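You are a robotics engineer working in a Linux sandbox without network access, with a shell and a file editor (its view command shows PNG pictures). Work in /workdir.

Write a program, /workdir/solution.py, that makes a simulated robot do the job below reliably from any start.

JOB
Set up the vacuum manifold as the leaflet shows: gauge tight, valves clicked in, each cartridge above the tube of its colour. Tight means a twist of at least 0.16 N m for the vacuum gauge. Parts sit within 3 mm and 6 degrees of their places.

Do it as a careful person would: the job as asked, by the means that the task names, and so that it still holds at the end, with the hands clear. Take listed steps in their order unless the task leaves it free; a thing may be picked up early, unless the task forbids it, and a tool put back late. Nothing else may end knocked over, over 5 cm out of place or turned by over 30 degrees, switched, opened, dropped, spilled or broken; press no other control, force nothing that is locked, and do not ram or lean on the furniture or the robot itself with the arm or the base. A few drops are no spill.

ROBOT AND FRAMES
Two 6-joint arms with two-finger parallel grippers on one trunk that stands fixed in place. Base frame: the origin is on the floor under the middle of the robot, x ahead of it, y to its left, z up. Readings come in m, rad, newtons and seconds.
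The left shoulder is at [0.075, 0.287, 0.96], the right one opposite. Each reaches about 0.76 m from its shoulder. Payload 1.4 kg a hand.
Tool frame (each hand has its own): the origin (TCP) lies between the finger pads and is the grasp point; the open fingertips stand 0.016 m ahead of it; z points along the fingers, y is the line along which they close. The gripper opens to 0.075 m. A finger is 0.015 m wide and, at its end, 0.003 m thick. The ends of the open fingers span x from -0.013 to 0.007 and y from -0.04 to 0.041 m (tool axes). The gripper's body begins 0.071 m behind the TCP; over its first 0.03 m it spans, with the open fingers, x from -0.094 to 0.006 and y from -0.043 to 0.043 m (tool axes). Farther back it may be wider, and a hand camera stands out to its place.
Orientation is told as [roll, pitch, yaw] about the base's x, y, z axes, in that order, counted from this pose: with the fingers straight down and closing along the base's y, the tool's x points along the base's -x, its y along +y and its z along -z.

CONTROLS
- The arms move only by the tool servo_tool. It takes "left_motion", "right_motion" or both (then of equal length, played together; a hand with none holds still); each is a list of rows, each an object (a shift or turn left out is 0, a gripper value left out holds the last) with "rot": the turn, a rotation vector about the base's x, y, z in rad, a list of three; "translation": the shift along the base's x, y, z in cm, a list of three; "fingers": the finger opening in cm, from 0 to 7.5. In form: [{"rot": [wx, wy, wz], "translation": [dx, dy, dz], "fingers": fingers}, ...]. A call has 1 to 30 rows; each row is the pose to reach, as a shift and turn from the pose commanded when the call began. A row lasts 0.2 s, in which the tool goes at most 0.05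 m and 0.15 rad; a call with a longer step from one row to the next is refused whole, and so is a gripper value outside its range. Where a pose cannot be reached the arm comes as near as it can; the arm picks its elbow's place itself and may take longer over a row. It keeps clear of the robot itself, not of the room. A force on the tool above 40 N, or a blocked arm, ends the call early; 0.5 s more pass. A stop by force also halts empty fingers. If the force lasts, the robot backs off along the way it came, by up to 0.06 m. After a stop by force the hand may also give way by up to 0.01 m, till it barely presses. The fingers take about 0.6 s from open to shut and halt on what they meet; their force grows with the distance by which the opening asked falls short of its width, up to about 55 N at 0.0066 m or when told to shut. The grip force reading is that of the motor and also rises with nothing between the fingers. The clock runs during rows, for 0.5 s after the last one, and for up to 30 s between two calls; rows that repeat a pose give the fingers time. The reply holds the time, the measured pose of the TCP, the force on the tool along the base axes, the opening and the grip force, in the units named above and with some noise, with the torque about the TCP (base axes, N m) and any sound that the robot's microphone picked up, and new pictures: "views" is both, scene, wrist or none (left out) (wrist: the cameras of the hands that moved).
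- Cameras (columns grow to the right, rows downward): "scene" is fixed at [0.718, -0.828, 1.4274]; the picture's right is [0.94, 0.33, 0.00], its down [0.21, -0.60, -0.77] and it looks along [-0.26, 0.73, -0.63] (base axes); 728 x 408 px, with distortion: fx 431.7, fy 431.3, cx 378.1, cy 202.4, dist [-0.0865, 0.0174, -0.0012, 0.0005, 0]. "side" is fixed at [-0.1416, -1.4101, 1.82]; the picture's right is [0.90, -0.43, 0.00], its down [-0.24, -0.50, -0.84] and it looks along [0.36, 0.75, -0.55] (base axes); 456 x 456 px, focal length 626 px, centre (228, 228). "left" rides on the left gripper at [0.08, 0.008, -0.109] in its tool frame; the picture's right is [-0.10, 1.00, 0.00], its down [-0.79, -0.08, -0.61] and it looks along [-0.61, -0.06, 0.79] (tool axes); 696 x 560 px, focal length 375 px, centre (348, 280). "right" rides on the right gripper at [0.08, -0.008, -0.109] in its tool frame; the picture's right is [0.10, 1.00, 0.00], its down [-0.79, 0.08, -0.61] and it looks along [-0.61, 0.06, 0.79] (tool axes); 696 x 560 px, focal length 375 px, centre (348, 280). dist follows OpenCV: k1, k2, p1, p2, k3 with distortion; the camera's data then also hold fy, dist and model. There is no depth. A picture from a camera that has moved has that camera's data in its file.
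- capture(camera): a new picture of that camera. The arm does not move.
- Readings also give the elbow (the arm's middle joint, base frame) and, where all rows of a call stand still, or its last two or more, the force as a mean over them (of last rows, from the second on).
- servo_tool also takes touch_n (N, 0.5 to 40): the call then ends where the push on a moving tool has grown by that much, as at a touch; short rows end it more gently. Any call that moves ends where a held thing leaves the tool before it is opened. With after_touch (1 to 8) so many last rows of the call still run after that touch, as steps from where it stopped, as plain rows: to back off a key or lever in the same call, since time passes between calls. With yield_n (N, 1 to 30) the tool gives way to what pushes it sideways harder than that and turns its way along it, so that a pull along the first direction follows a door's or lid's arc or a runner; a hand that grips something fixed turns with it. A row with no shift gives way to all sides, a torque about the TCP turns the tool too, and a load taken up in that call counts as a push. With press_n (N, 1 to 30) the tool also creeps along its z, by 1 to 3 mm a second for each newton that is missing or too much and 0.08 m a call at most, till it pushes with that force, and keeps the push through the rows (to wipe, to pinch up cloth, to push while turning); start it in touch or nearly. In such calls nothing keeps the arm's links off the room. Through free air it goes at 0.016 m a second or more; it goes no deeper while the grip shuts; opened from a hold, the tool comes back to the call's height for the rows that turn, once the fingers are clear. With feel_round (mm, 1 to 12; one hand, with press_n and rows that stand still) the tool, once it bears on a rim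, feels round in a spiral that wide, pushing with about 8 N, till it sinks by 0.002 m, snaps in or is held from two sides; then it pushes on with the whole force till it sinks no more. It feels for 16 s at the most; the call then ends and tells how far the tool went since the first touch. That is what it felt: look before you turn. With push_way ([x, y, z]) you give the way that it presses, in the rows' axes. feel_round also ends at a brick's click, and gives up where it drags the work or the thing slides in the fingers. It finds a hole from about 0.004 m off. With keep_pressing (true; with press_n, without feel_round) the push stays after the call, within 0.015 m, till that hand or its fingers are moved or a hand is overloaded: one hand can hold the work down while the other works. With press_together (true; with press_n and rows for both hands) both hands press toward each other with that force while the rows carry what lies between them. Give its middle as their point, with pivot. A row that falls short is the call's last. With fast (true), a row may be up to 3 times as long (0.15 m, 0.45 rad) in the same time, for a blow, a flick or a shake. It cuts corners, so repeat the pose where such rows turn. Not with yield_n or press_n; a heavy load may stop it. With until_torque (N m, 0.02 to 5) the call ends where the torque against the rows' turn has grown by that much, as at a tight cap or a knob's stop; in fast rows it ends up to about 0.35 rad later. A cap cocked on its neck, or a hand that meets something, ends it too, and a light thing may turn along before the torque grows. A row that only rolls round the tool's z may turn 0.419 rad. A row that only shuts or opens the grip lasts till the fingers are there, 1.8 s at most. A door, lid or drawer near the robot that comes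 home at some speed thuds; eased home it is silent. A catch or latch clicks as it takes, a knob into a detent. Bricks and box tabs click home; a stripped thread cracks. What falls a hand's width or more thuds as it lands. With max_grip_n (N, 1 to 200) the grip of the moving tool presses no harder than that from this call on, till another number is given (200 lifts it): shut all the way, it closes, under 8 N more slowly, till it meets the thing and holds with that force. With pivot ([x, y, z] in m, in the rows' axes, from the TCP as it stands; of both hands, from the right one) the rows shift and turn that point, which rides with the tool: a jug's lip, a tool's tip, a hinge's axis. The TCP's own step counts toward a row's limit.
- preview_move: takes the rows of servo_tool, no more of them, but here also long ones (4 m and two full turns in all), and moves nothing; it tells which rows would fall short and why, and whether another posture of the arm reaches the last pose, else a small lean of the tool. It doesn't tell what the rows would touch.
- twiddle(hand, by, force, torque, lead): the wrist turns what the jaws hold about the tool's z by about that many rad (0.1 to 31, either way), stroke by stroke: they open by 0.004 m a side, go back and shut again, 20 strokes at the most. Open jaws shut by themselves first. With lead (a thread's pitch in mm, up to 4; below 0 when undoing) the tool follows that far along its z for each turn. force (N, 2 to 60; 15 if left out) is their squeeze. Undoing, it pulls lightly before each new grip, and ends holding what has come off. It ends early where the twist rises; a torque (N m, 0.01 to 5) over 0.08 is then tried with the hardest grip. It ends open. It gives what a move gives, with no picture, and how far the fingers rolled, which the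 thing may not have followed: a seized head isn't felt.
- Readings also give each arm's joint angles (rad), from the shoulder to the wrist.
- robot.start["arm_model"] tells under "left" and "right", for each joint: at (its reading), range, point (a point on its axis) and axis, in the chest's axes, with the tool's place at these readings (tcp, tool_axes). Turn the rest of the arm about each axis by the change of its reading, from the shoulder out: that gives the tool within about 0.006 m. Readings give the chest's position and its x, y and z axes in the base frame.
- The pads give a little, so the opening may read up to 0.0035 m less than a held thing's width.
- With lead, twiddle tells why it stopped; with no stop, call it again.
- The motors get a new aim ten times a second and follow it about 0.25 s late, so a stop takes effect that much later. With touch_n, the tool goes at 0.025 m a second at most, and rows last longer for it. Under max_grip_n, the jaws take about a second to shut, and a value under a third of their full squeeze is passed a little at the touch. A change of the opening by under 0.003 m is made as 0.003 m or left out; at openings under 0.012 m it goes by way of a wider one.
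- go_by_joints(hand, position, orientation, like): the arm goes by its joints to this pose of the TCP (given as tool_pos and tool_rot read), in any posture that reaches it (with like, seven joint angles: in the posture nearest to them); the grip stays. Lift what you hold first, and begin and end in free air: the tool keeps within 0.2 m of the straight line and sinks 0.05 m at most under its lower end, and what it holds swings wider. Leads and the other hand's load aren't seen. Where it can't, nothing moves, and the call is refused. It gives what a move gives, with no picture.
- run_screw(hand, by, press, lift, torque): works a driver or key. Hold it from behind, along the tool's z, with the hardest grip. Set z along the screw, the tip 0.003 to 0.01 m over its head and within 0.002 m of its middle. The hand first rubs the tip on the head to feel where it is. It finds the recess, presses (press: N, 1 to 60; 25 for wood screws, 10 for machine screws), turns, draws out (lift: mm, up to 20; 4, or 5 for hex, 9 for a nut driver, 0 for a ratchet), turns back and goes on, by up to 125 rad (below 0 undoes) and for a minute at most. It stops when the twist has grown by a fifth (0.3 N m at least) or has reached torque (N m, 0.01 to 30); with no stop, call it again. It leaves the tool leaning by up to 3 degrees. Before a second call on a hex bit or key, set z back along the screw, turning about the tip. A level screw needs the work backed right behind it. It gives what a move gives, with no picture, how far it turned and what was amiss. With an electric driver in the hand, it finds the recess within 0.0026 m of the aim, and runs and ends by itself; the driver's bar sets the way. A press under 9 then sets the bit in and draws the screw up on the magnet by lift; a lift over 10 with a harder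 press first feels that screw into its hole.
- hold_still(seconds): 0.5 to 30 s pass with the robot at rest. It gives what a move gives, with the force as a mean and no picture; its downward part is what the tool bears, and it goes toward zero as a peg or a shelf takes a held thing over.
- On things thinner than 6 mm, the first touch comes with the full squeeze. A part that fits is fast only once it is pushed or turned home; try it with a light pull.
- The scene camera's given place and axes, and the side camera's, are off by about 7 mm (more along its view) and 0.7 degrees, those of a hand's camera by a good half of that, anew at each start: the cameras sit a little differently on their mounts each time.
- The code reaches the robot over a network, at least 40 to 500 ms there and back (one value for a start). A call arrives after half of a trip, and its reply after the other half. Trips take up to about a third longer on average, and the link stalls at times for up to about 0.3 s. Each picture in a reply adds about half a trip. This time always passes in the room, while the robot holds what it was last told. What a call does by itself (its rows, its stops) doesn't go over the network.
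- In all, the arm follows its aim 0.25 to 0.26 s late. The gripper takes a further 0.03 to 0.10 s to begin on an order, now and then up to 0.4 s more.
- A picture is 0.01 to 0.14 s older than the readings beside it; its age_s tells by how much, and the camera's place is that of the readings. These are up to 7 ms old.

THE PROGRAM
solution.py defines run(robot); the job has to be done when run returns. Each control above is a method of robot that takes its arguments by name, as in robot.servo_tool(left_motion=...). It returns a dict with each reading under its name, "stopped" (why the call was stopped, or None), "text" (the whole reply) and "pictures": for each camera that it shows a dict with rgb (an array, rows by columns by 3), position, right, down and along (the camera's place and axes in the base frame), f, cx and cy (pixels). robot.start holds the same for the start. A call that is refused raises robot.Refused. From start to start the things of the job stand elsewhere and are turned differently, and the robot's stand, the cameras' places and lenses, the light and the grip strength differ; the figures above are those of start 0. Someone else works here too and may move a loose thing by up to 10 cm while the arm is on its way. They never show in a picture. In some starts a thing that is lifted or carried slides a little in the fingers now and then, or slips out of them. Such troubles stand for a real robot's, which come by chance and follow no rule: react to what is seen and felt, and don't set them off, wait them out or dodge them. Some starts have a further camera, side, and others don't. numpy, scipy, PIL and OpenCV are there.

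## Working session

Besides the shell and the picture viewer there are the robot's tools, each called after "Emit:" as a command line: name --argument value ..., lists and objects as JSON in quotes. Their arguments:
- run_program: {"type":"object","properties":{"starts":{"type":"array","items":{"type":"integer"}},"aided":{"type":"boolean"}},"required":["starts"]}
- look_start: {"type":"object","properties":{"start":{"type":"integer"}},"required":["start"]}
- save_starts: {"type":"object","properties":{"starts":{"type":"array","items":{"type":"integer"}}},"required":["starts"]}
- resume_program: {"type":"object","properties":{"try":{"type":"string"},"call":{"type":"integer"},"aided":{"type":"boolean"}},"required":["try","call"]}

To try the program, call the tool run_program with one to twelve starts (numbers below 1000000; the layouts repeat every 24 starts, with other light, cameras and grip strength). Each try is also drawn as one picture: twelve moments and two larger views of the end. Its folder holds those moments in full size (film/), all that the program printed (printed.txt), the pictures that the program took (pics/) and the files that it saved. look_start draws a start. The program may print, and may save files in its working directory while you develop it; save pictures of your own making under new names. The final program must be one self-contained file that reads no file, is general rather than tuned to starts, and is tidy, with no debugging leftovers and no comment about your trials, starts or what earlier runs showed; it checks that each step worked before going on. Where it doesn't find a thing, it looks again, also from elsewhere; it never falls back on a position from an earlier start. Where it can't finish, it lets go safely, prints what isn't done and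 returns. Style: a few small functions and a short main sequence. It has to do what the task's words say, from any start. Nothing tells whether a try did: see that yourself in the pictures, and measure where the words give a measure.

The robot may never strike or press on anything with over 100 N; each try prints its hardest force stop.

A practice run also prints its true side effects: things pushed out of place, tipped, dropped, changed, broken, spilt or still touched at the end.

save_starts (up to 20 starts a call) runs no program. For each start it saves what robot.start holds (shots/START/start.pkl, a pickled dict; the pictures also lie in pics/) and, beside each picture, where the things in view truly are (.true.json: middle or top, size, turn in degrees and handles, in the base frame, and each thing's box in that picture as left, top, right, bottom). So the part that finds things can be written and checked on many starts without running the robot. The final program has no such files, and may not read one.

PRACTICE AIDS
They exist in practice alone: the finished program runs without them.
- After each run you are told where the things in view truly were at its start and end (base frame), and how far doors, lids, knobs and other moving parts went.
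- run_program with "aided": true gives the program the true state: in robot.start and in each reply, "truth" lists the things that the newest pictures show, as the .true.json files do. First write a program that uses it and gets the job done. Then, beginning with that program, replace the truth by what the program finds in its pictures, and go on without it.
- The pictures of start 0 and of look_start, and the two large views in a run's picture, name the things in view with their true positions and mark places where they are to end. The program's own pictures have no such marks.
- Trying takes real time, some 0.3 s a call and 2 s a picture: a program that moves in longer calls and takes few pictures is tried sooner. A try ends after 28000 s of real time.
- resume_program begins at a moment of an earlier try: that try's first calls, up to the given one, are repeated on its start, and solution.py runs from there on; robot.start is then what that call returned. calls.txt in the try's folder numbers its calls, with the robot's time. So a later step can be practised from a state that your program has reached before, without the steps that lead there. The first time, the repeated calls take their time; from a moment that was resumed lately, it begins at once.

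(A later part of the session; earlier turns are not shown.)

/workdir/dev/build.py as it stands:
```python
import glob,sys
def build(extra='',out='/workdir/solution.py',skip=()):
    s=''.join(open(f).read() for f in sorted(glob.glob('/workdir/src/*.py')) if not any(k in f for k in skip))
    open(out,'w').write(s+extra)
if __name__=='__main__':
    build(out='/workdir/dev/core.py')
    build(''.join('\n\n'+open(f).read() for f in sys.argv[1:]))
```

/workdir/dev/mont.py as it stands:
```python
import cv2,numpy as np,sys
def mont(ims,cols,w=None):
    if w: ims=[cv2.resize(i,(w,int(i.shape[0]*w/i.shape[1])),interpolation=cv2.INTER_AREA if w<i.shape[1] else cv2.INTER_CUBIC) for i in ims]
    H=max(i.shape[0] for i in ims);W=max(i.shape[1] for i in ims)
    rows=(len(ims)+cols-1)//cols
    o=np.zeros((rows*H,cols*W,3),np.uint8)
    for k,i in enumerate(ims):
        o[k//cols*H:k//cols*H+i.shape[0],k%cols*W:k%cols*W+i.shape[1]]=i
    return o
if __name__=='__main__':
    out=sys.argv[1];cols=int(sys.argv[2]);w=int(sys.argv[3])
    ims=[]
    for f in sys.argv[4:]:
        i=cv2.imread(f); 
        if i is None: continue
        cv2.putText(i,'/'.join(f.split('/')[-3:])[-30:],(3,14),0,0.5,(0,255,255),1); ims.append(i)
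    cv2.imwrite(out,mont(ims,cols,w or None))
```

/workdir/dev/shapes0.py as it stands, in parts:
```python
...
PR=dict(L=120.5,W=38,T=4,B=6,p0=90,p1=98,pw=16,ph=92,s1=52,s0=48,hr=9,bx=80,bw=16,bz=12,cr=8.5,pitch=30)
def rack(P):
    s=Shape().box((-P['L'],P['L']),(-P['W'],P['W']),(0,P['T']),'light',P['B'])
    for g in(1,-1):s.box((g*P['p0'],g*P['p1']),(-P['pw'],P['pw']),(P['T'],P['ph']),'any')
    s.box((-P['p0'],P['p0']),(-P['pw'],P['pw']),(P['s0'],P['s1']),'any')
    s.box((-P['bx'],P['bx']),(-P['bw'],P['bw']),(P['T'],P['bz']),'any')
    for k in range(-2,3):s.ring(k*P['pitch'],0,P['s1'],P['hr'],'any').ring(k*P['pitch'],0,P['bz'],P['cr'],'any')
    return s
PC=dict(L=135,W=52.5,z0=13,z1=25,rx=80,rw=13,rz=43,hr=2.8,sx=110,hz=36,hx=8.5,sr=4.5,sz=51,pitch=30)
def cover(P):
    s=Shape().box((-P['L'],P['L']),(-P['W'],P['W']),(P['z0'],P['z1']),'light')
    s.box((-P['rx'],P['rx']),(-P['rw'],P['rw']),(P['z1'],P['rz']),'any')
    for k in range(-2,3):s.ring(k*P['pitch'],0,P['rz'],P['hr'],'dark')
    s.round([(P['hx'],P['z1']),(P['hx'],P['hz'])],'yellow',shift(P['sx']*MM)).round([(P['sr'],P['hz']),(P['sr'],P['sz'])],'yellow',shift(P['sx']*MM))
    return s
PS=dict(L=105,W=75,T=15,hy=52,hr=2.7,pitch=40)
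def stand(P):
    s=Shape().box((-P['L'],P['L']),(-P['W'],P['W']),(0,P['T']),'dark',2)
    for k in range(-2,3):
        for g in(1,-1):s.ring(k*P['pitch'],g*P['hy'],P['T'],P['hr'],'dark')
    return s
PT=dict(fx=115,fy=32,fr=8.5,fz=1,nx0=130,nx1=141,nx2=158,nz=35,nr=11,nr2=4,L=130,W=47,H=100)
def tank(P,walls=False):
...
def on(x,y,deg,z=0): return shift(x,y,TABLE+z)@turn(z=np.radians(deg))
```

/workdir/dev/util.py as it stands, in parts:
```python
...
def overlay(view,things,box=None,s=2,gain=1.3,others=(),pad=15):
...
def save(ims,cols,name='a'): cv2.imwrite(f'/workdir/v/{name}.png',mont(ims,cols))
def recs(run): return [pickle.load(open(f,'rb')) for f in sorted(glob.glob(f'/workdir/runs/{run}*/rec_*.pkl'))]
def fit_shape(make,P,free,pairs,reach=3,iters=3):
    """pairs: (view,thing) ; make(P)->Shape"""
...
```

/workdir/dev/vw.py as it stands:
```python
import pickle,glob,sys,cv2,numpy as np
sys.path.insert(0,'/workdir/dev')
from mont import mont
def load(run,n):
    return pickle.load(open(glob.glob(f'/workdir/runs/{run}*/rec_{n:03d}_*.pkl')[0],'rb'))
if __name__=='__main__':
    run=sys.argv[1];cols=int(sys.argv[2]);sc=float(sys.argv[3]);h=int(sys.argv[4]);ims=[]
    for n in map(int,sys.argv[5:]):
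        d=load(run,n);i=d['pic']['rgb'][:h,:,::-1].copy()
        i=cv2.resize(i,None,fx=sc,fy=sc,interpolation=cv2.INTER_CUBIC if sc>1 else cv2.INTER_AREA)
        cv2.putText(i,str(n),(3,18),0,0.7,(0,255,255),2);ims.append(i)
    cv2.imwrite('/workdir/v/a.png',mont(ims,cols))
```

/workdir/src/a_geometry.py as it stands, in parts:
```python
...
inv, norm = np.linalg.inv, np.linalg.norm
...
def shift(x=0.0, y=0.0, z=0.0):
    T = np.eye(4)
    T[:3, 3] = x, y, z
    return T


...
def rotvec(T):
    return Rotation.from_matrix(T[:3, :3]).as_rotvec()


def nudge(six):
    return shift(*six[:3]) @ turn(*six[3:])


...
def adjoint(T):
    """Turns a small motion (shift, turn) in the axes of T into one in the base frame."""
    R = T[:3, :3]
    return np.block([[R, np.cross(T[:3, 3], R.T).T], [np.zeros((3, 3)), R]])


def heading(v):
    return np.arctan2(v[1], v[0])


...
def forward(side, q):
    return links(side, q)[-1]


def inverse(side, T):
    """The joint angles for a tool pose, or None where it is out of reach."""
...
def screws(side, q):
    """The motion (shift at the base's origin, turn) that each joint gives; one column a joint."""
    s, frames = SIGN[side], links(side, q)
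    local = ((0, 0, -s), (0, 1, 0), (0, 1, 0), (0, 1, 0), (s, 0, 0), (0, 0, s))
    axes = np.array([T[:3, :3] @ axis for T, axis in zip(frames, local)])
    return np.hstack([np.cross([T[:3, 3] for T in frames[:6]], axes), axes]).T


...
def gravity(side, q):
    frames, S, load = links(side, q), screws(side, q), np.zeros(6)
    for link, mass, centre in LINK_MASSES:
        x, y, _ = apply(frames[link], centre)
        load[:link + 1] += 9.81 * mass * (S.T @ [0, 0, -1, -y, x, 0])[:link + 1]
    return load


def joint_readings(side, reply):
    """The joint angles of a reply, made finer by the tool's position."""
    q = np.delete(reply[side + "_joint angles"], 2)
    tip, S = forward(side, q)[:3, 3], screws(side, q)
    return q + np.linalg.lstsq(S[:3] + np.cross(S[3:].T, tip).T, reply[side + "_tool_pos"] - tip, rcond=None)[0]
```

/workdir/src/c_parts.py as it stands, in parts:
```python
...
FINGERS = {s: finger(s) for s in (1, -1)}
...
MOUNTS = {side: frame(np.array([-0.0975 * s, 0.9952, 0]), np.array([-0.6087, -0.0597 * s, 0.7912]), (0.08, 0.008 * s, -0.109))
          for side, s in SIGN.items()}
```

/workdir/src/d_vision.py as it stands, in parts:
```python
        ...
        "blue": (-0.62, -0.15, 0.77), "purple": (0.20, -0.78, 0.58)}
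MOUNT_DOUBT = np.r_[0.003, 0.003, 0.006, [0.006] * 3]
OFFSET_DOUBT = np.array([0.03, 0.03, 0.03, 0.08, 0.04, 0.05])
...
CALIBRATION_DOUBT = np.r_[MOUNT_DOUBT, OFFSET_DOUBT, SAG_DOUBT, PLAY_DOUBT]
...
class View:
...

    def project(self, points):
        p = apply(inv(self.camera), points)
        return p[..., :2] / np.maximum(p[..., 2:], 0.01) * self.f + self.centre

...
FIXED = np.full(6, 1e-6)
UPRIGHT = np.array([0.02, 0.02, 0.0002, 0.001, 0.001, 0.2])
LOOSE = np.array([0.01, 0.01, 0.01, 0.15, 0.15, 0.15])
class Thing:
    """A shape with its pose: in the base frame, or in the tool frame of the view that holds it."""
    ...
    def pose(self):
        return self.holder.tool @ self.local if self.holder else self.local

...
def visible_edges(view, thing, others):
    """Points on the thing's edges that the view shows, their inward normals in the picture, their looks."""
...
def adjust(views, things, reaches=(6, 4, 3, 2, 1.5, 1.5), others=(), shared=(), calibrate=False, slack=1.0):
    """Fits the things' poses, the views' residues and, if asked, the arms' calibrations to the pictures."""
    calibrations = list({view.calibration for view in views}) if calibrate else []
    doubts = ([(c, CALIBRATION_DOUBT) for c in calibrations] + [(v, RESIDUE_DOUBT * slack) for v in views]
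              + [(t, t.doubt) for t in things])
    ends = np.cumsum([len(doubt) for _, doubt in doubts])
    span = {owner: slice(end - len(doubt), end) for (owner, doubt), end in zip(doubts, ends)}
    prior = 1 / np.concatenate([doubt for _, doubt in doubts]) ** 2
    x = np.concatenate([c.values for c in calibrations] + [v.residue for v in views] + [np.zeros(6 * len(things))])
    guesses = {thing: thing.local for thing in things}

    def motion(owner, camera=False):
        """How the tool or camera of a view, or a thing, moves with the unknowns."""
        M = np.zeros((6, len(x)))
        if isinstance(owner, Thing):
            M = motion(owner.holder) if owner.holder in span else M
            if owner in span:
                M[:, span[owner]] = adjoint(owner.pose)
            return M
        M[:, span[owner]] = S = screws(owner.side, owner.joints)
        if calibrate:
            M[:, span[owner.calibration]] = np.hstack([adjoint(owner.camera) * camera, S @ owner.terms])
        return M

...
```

View /workdir/v/a.png

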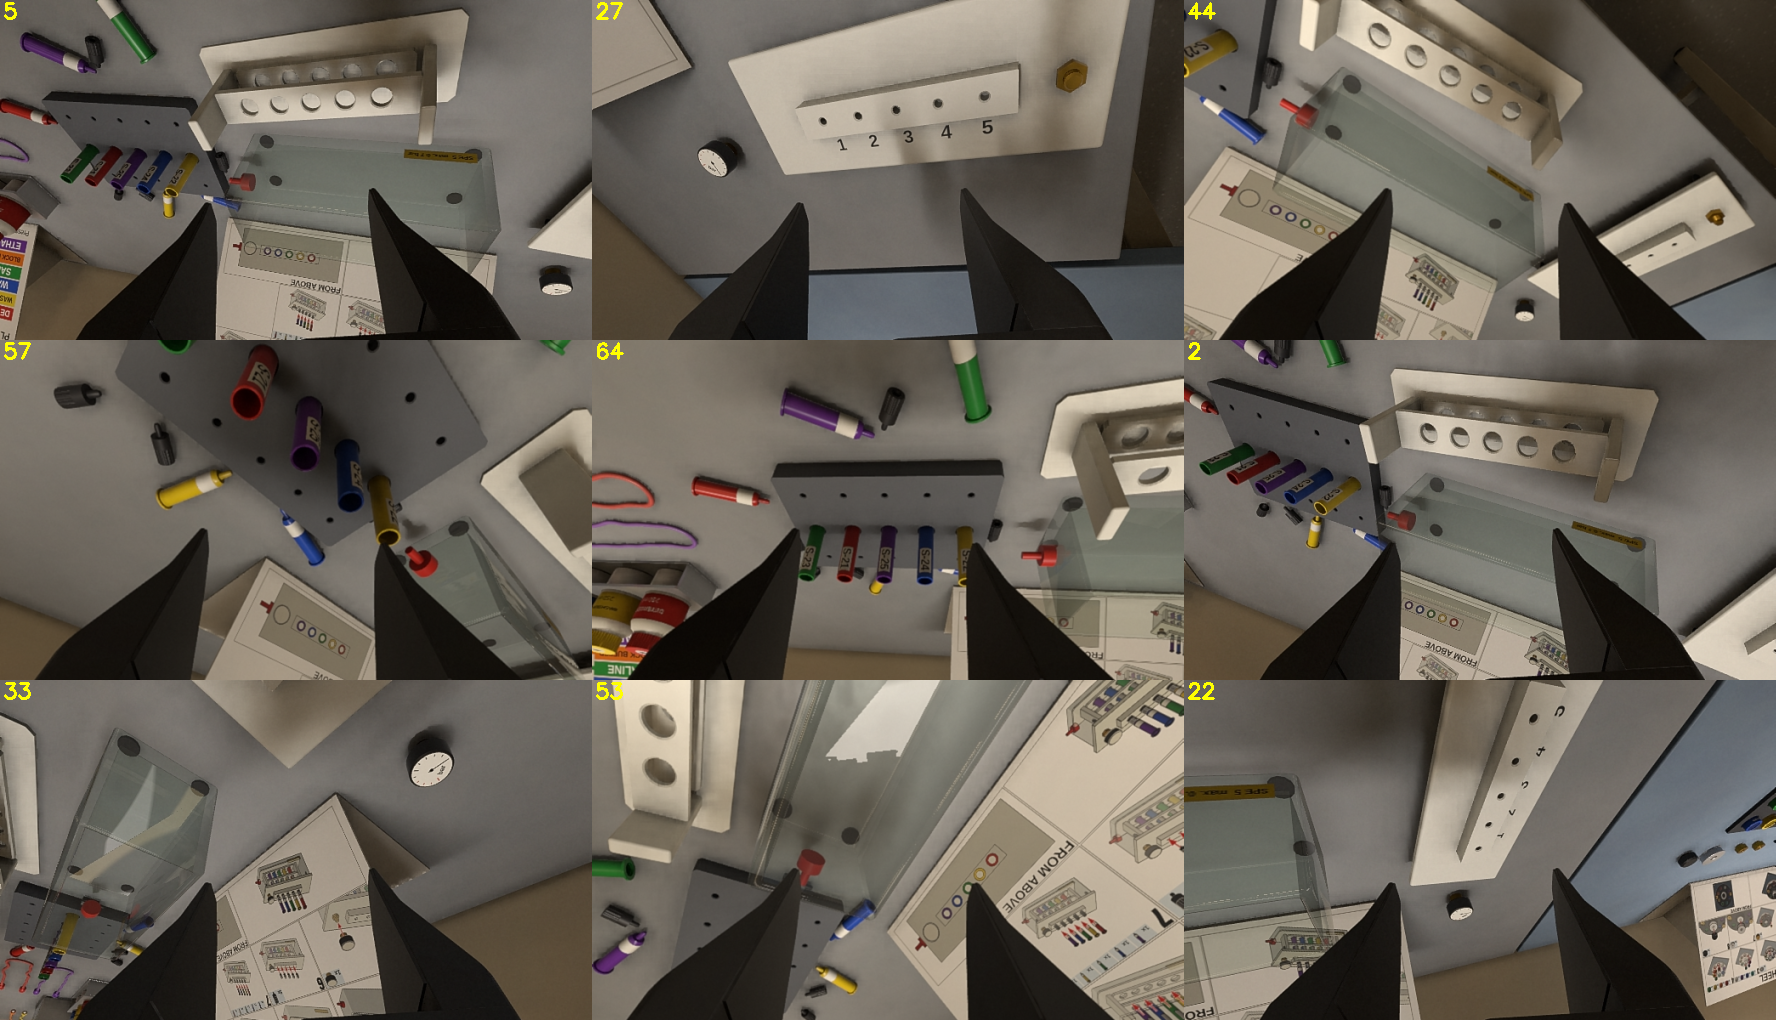

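```bash
cd /workdir; ls v; python3 dev/vw.py 004 2 1.2 560 3 4 5 6
```

```text
a.png
b.pngTraceback (most recent call last):
  File "/workdir/dev/vw.py", line 9, in <module>
    d=load(run,n);i=d['pic']['rgb'][:h,:,::-1].copy()
                    ~^^^^^^^
KeyError: 'pic'
```

View /workdir/v/a.png

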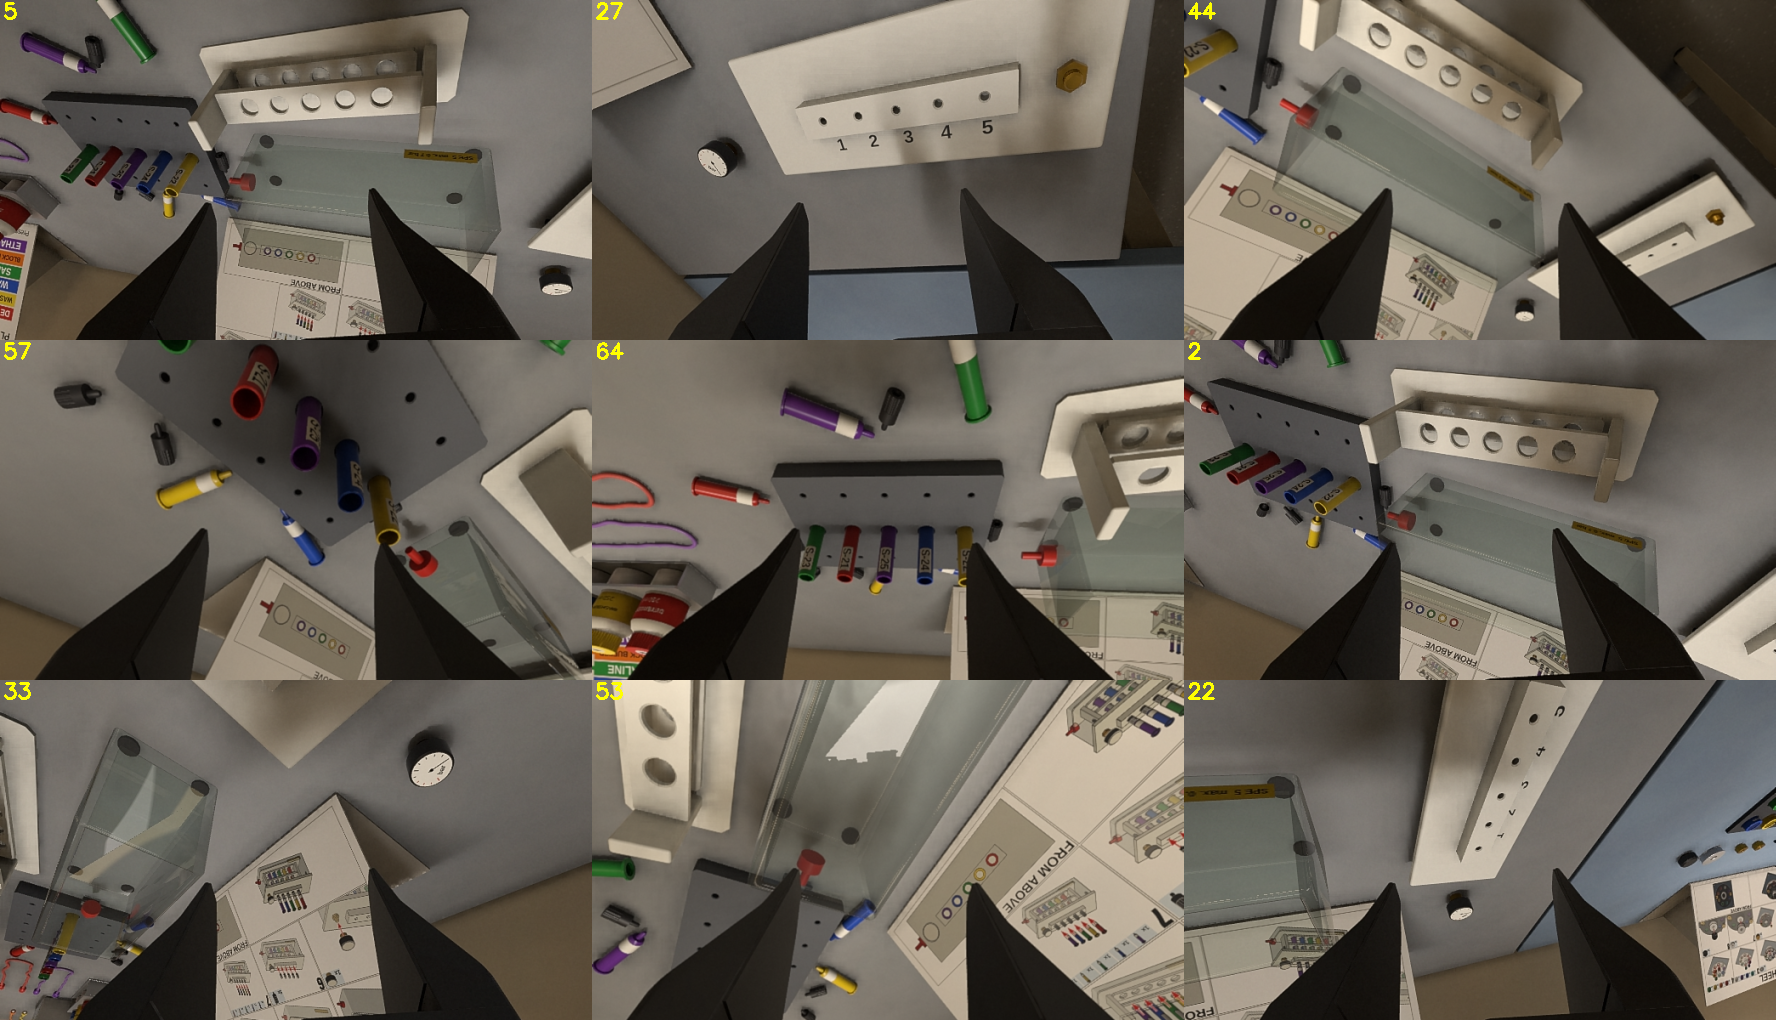

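```bash
cd /workdir; ls runs/004_start0/pics | grep png; python3 dev/mont.py v/a.png 3 600 $(ls runs/004_start0/pics/*left.png runs/004_start0/pics/*right.png | head -12)
```

```text
000_left.png
000_right.png
000_scene.png
000_side.png
002_left.png
004_left.png
007_left.png
009_left.png
011_left.png
013_left.png
016_left.png
018_left.png
```

View /workdir/v/a.png

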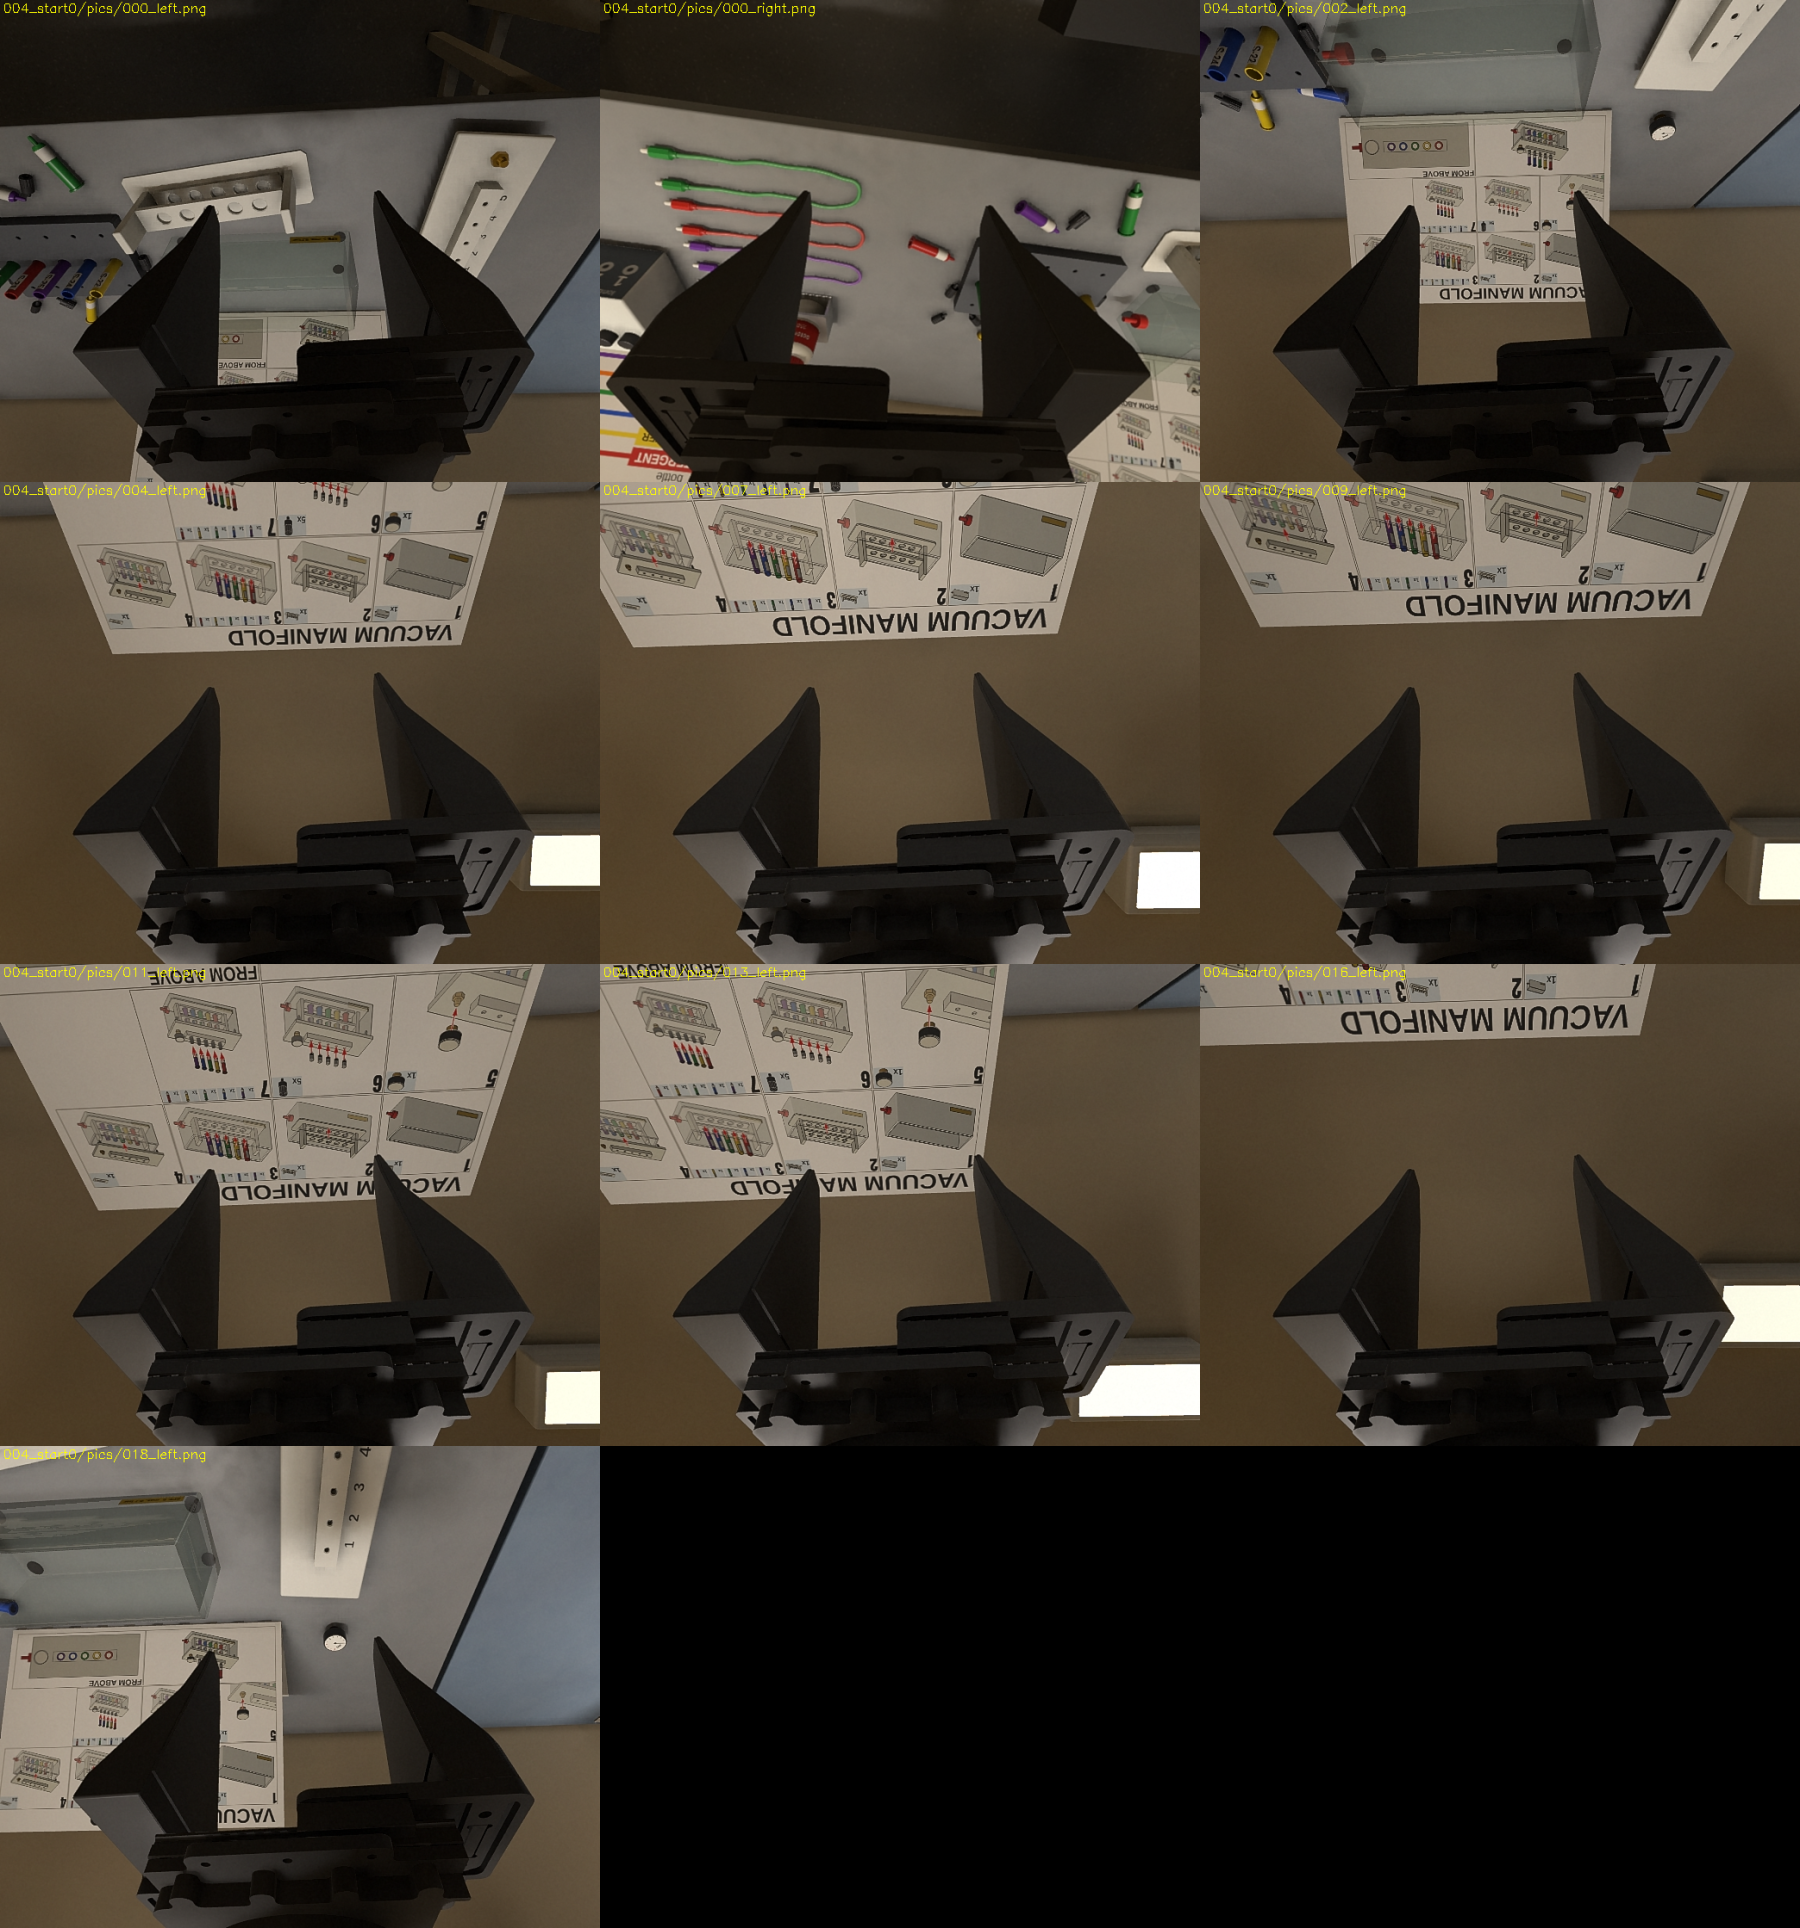

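```bash
cd /workdir; python3 dev/build.py; cat > dev/geo2.py <<'E'
from shapes0 import *
import time
cal,V,sh=pickle.load(open('/tmp/geo1.pkl','rb'))
o=shift(.014,.0035,-.012)
truth=[on(.39,-.043,-83),on(.453,.272,175),on(.496,-.299,-90.3),on(.5,.008,-90.3)]
T=[Thing(s,o@t,LOOSE) for s,t in zip((rack(PR),cover(PC),stand(PS),tank(PT)),truth)]
t0=time.time()
adjust(V,T,(10,8,6,4,3,2),slack=0.01)
print(time.time()-t0)
for t,u in zip(T,truth):print((t.pose[:3,3]-u[:3,3])*1000,np.degrees(rotvec(t.pose@inv(u))),t.match,t.seen)
save([overlay(V[n-1],T+V[n-1].fingers,(0,0,696,330),1.3) for n in(5,27,44,57,64,2,33,53)],2)
for v in V:v.channels={}
pickle.dump((cal,V,sh,T),open('/tmp/geo2.pkl','wb'))
E
cd dev; python3 geo2.py
```

```text
10.353620529174805
[11.9855  5.1369 -6.5357] [0.207  1.0894 0.8446] 0.5811879124903334 3871
[6.6313 7.5105 1.3437] [0.4085 1.0661 0.5815] 0.6805495595434173 6496
[16.3724  6.3711 -3.6551] [-0.1483  0.9549  0.7019] 0.6208779906522447 8735
[21.0061 -1.5645 -4.924 ] [-0.4018  1.8841  1.5361] 0.4923886523086188 3717
```

View /workdir/v/a.png

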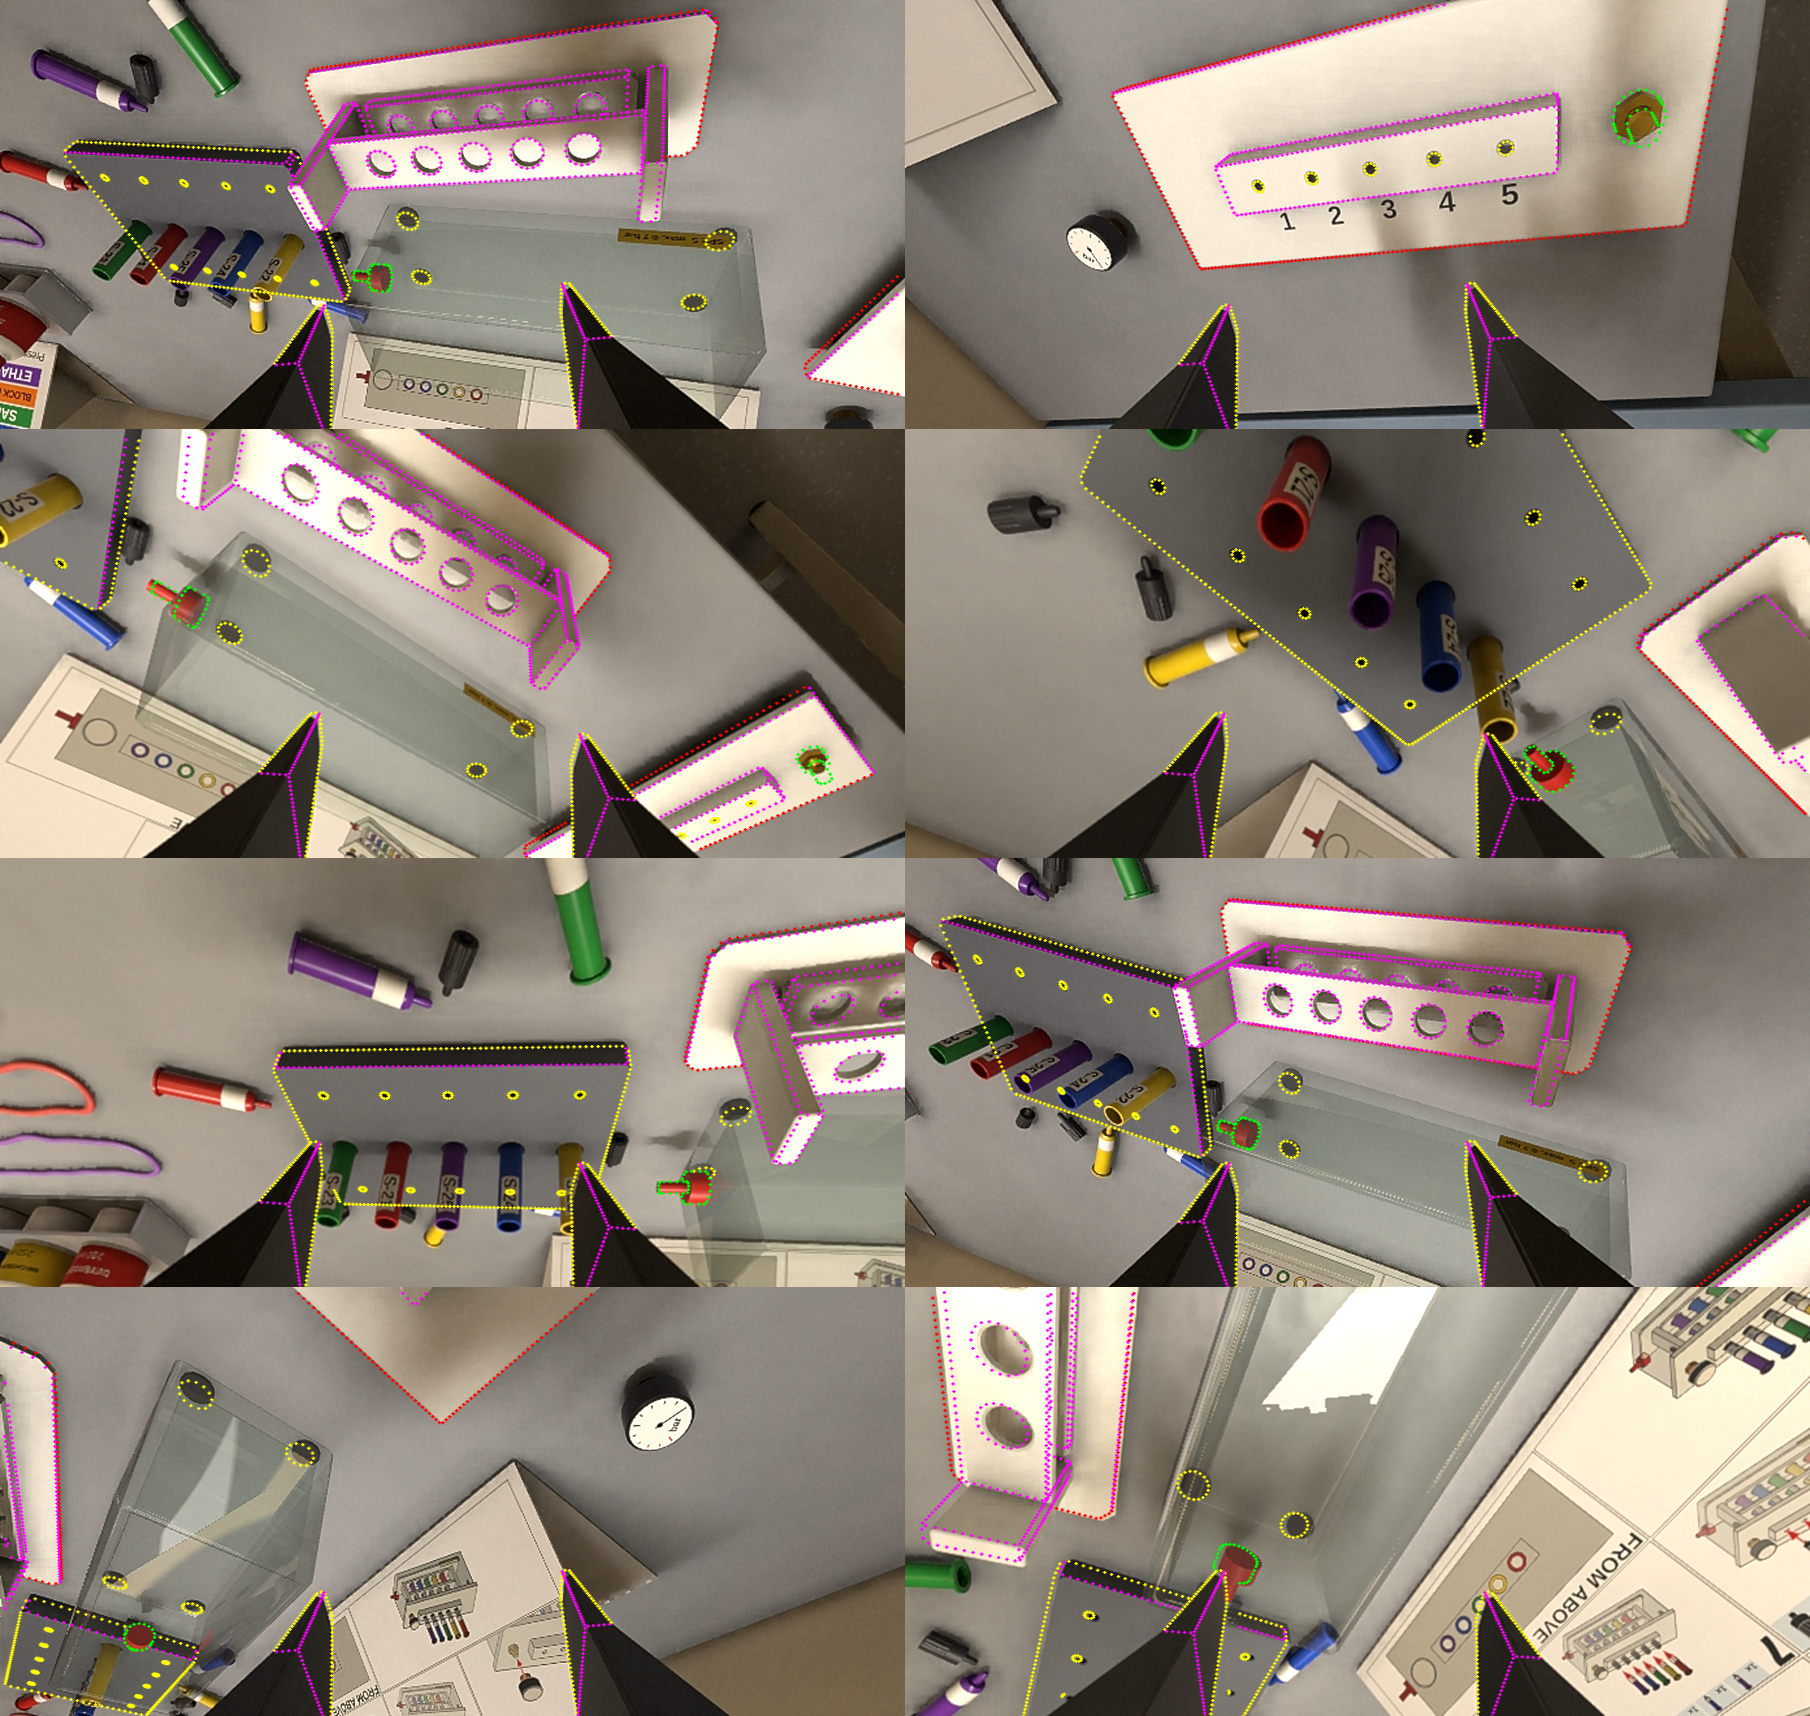

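```bash
cd /workdir/dev; cat > geo3.py <<'E'
from shapes0 import *
import time
cal,V,sh,T=pickle.load(open('/tmp/geo2.pkl','rb'))
truth=[on(.39,-.043,-83),on(.453,.272,175),on(.496,-.299,-90.3),on(.5,.008,-90.3)]
def near(t,n=24,d=0.36):
    c=[(len(visible_edges(v,t,())[0]),i) for i,v in enumerate(V) if norm(v.camera[:3,3]-t.pose[:3,3])<d]
    return [(V[i],t) for _,i in sorted(c)[::-1][:n]]
for it in range(3):
    r=(3,2,1.5)[it]
    fit_shape(rack,PR,'L W T B p0 p1 pw s1 s0 hr bx bw bz cr'.split(),near(T[0]),r,2)
    fit_shape(cover,PC,'L W z0 rx rw rz hr sx hz hx sr sz'.split(),near(T[1]),r,2)
    fit_shape(stand,PS,'L W hy hr'.split(),near(T[2]),r,2)
    fit_shape(tank,PT,'fx fy fr nx0 nx1 nx2 nz nr nr2'.split(),near(T[3]),r,2)
    adjust(V,T,(3,2,1.5),shared=sh[:300],calibrate=True)
    for t,u in zip(T,truth):print((t.pose[:3,3]-u[:3,3])*1000,np.degrees(rotvec(t.pose@inv(u))),t.match,t.seen)
for c in cal.values():print(c.values.reshape(4,6)*1000)
print(np.std([v.residue for v in V],0))
save([overlay(V[n-1],T+V[n-1].fingers,(0,0,696,330),1.3) for n in(5,27,44,57,64,2,33,53)],2)
for v in V:v.channels={}
pickle.dump((cal,V,sh,T,PR,PC,PS,PT),open('/tmp/geo3.pkl','wb'))
E
time python3 geo3.py
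```

```text
{'L': 120.63, 'W': 37.81, 'T': 4.62, 'B': 6.01, 'p0': 90.33, 'p1': 99.24, 'pw': 15.95, 's1': 51.7, 's0': 46.71, 'hr': 8.54, 'bx': 81.64, 'bw': 14.63, 'bz': 9.77, 'cr': 8.43} med 0.77 13531
{'L': 134.96, 'W': 52.31, 'z0': 14.95, 'rx': 80.42, 'rw': 13.13, 'rz': 41.84, 'hr': 2.57, 'sx': 110.32, 'hz': 34.93, 'hx': 7.78, 'sr': 3.55, 'sz': 51.24} med 0.47 5678
{'L': 105.21, 'W': 75.12, 'hy': 51.91, 'hr': 2.46} med 0.65 4461
{'fx': 114.45, 'fy': 32.55, 'fr': 8.43, 'nx0': 130.38, 'nx1': 141.89, 'nx2': 159.85, 'nz': 35.44, 'nr': 10.84, 'nr2': 3.8} med 0.95 1325
[11.8371  4.8159 -7.7424] [0.0196 1.1499 0.8472] 0.7255743544639399 3863
[6.7083 7.3809 0.9391] [-0.0768  1.2566  0.5972] 0.8699048942237294 6459
[16.6604  6.235  -4.3883] [-0.0717  1.0338  0.8148] 0.6564422596799833 8741
[20.673  -1.5433 -5.5826] [-0.4075  2.3988  1.4359] 0.6231732688795714 3726
{'L': 120.64, 'W': 37.91, 'T': 4.49, 'B': 5.95, 'p0': 90.47, 'p1': 98.86, 'pw': 16.09, 's1': 51.73, 's0': 46.06, 'hr': 8.4, 'bx': 82.45, 'bw': 14.86, 'bz': 10.25, 'cr': 8.57} med 0.34 13320
{'L': 135.0, 'W': 52.28, 'z0': 16.7, 'rx': 80.26, 'rw': 13.08, 'rz': 42.14, 'hr': 2.52, 'sx': 110.4, 'hz': 34.55, 'hx': 7.21, 'sr': 3.53, 'sz': 51.37} med 0.22 5628
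{'L': 105.27, 'W': 75.05, 'hy': 51.94, 'hr': 2.5} med 0.25 4454
{'fx': 114.5, 'fy': 32.8, 'fr': 8.62, 'nx0': 130.35, 'nx1': 142.36, 'nx2': 160.43, 'nz': 35.38, 'nr': 10.73, 'nr2': 3.59} med 0.51 1299
[11.7295  4.9306 -7.9669] [0.0149 1.1788 0.8632] 0.6861937585778998 3860
[6.5503 7.2447 0.5952] [0.1214 1.1877 0.6196] 0.9200374301970179 6435
[16.637   6.3524 -4.6948] [-0.0568  1.0106  0.8291] 0.6539931178594577 8741
[20.5146 -1.1755 -5.8393] [-0.4727  2.6875  1.3843] 0.6364993418562229 3803
{'L': 120.65, 'W': 37.93, 'T': 4.45, 'B': 5.96, 'p0': 90.5, 'p1': 98.77, 'pw': 16.12, 's1': 51.71, 's0': 46.02, 'hr': 8.3, 'bx': 82.45, 'bw': 14.94, 'bz': 10.38, 'cr': 8.65} med 0.29 13233
{'L': 135.02, 'W': 52.28, 'z0': 17.17, 'rx': 80.25, 'rw': 13.09, 'rz': 42.31, 'hr': 2.53, 'sx': 110.21, 'hz': 35.22, 'hx': 7.04, 'sr': 3.57, 'sz': 51.46} med 0.18 5620
{'L': 105.33, 'W': 75.04, 'hy': 51.94, 'hr': 2.51} med 0.23 4170
{'fx': 114.63, 'fy': 32.92, 'fr': 8.75, 'nx0': 130.55, 'nx1': 142.6, 'nx2': 160.67, 'nz': 35.29, 'nr': 10.71, 'nr2': 3.58} med 0.49 1328
[11.6308  5.1451 -7.9909] [0.0303 1.1977 0.8865] 0.6833498141092998 3864
[6.323  7.2734 0.5286] [0.2347 1.163  0.6391] 0.9198544345518447 6440
[16.6462  6.6128 -4.8448] [-0.0305  1.0096  0.8567] 0.6548037834089566 8745
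[20.4492 -0.6982 -6.0695] [-0.5703  2.7956  1.3544] 0.6483292084885761 3840
[[  2.7703   4.0562  -9.0705  -1.799   -0.6736   3.0182]
 [-19.7207  16.1617   2.5994 -44.2581   0.6938  48.6444]
 [  0.       0.6377  -0.6661   2.868    8.8537  -0.2923]
 [ -2.4062  -0.321   -0.2786  -0.3903  -0.6664  -0.821 ]]
[[  1.0307   2.4978   3.9747   0.6992  -1.2381   5.9502]
 [ 17.59    12.9571   3.1656 -88.5747   2.0833 -27.6668]
 [  0.       0.7271  -0.4731   0.5487   8.6947   1.0812]
 [ -1.8671  -0.5469  -0.4047  -0.8184  -0.3105  -0.3364]]
[0.0011 0.0006 0.0006 0.0008 0.0007 0.0007]
real	1m28.942s
user	2m26.750s
sys	0m2.361s
```

```bash
cd /workdir; python3 - <<'E'
import re
s=open('src/d_vision.py').read()
a=s.index('MOUNT_DOUBT');b=s.index('    def project')
s=s[:a]+'''STAND_DOUBT = np.array([1e-4, 1e-4, 0.01, 0.02, 0.02, 1e-4])
MOUNT_DOUBT = np.r_[0.003, 0.003, 0.006, [0.006] * 3]
OFFSET_DOUBT = np.array([0.03, 0.03, 0.03, 0.08, 0.04, 0.05])
SAG_DOUBT = np.array([0.003, 0.001, 0.002, 0.008, 0.008, 0.008])
PLAY_DOUBT = np.full(6, 0.002)
RESIDUE_DOUBT = np.full(6, 0.0012)


class Calibration:
    """How the robot truly stands against its readings: its lean, the cameras' mounts, the joints' errors."""

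    doubt = np.r_[STAND_DOUBT, np.tile(np.r_[MOUNT_DOUBT, OFFSET_DOUBT, SAG_DOUBT, PLAY_DOUBT], 2)]
    first = {"left": 6, "right": 30}

    def __init__(self):
        self.values = np.zeros(len(self.doubt))

    def stand(self):
        return nudge(self.values[:6])

    def mount(self, side):
        return MOUNTS[side] @ nudge(self.values[self.first[side]:][:6])

    def error(self, side, terms):
        return terms @ self.values[self.first[side] + 6:][:18]


def error_terms(side, q, play):
    return np.hstack([np.eye(6), np.diag(gravity(side, q)), np.diag(play)])


class View:
    """A hand camera's picture with the arm's joint readings."""

    def __init__(self, calibration, side, picture, q, play, gap):
        self.calibration, self.side, self.gap = calibration, side, gap
        self.rgb, self.f = np.asarray(picture["rgb"]), picture["f"]
        self.centre = np.array([picture["cx"], picture["cy"]]) - 0.5
        self.q, self.terms, self.residue, self.channels = q, error_terms(side, q, play), np.zeros(6), {}
        self.fingers = [Thing(FINGERS[s], shift(y=s * gap / 2), FIXED, holder=self) for s in (1, -1)]
        self.update()

    def update(self):
        self.joints = self.q + self.calibration.error(self.side, self.terms) + self.residue
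        self.tool = self.calibration.stand() @ forward(self.side, self.joints)
        self.camera = self.tool @ self.calibration.mount(self.side)

'''+s[b:]
s=s.replace('''    calibrations = list({view.calibration for view in views}) if calibrate else []
    doubts = ([(c, CALIBRATION_DOUBT) for c in calibrations]''','''    calibrations = [views[0].calibration] if calibrate else []
    doubts = ([(c, c.doubt) for c in calibrations]''')
s=s.replace('''        M[:, span[owner]] = S = screws(owner.side, owner.joints)
        if calibrate:
            M[:, span[owner.calibration]] = np.hstack([adjoint(owner.camera) * camera, S @ owner.terms])
''','''        M[:, span[owner]] = S = adjoint(owner.calibration.stand()) @ screws(owner.side, owner.joints)
        if calibrate:
            first = Calibration.first[owner.side]
            M[:, :6], M[:, first:first + 24] = np.eye(6), np.hstack([adjoint(owner.camera) * camera, S @ owner.terms])
''')
open('src/d_vision.py','w').write(s)
E
python3 dev/build.py; cd dev; cat > geo4.py <<'E'
from shapes0 import *
cal0,V0,sh0,T,PR,PC,PS,PT=pickle.load(open('/tmp/geo3.pkl','rb'))
cal=Calibration();cal.values[6:30]=cal0['left'].values;cal.values[30:]=cal0['right'].values;cal.values[4]=-0.02
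V=[]
for d,v0 in zip(recs('005'),V0):
    s=d['side'];q=joint_readings(s,d);qc=inverse(s,d['cmd'])
    V.append(View(cal,s,d['pic'],q,np.clip((qc-q)/0.002,-1,1),0.075));V[-1].residue=v0.residue;V[-1].update()
sh=[(V[V0.index(a)],V[V0.index(b)],c,d) for a,b,c,d in sh0]
truth=[on(.39,-.043,-83),on(.453,.272,175),on(.496,-.299,-90.3),on(.5,.008,-90.3)]
for t in T:t.local=cal.stand()@t.local
p=T[0].pose;T[0].local=on(p[0,3],p[1,3],np.degrees(heading(p[:3,0])));T[0].doubt=UPRIGHT
def near(t,n=24,d=0.36):
    c=[(len(visible_edges(v,t,())[0]),i) for i,v in enumerate(V) if norm(v.camera[:3,3]-t.pose[:3,3])<d]
    return [(V[i],t) for _,i in sorted(c)[::-1][:n]]
adjust(V,T,(3,2,1.5,1.5),shared=sh[:300],calibrate=True)
for t,u in zip(T,truth):print((t.pose[:3,3]-u[:3,3])*1000,np.degrees(rotvec(t.pose@inv(u))),t.match,t.seen)
print(cal.values.reshape(-1,6)*1000)
for v in V:v.channels={}
pickle.dump((cal,V,sh,T,PR,PC,PS,PT),open('/tmp/geo4.pkl','wb'))
E
time python3 geo4.py
```

```text
[-3.4955  5.5465 -0.0002] [0.0007 0.0036 0.8926] 0.6862872437695553 3807
[-9.0304  7.7468  9.592 ] [ 0.1981 -0.0369  0.6463] 0.9283611640184999 6245
[1.4503 6.9769 5.5819] [-0.0705 -0.1858  0.854 ] 0.653859361500529 8627
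[ 5.2538 -0.3128  4.4165] [-0.5933  1.6144  1.3579] 0.6475370998803094 3710
[[  0.0001  -0.0001  -0.181   -0.4682 -20.6946  -0.0001]
 [  2.7771   4.0477  -9.0446  -1.7619  -0.7042   3.12  ]
 [-20.0784  15.7979   2.1067 -44.604    0.5172  48.3956]
 [  0.       0.6273  -0.4862   2.8668   8.4821  -0.0773]
 [ -2.4029  -0.3216  -0.2308  -0.2255  -0.6797  -0.8161]
 [  1.0675   2.4901   3.9906   0.6991  -1.504    5.9306]
 [ 17.4616  13.1198   0.9555 -88.2549   1.8218 -28.0072]
 [  0.       0.7266  -0.1656   0.6795   7.9654   1.7655]
 [ -1.8512  -0.4699  -0.3889  -0.84    -0.3266  -0.2826]]
real	0m19.041s
user	0m24.758s
sys	0m1.219s
```

```bash
cd /workdir; python3 - <<'E'
import cv2,sys
sys.path.insert(0,'dev')
from mont import mont
ims=[]
for k in range(24):
    i=cv2.imread(f'shots/{k}/pics/000_right.png')[:380]
    cv2.putText(i,str(k),(5,30),0,1,(0,255,255),2);ims.append(i)
cv2.imwrite('v/a.png',mont(ims,4,460))
E
```

```text
(no output)
```

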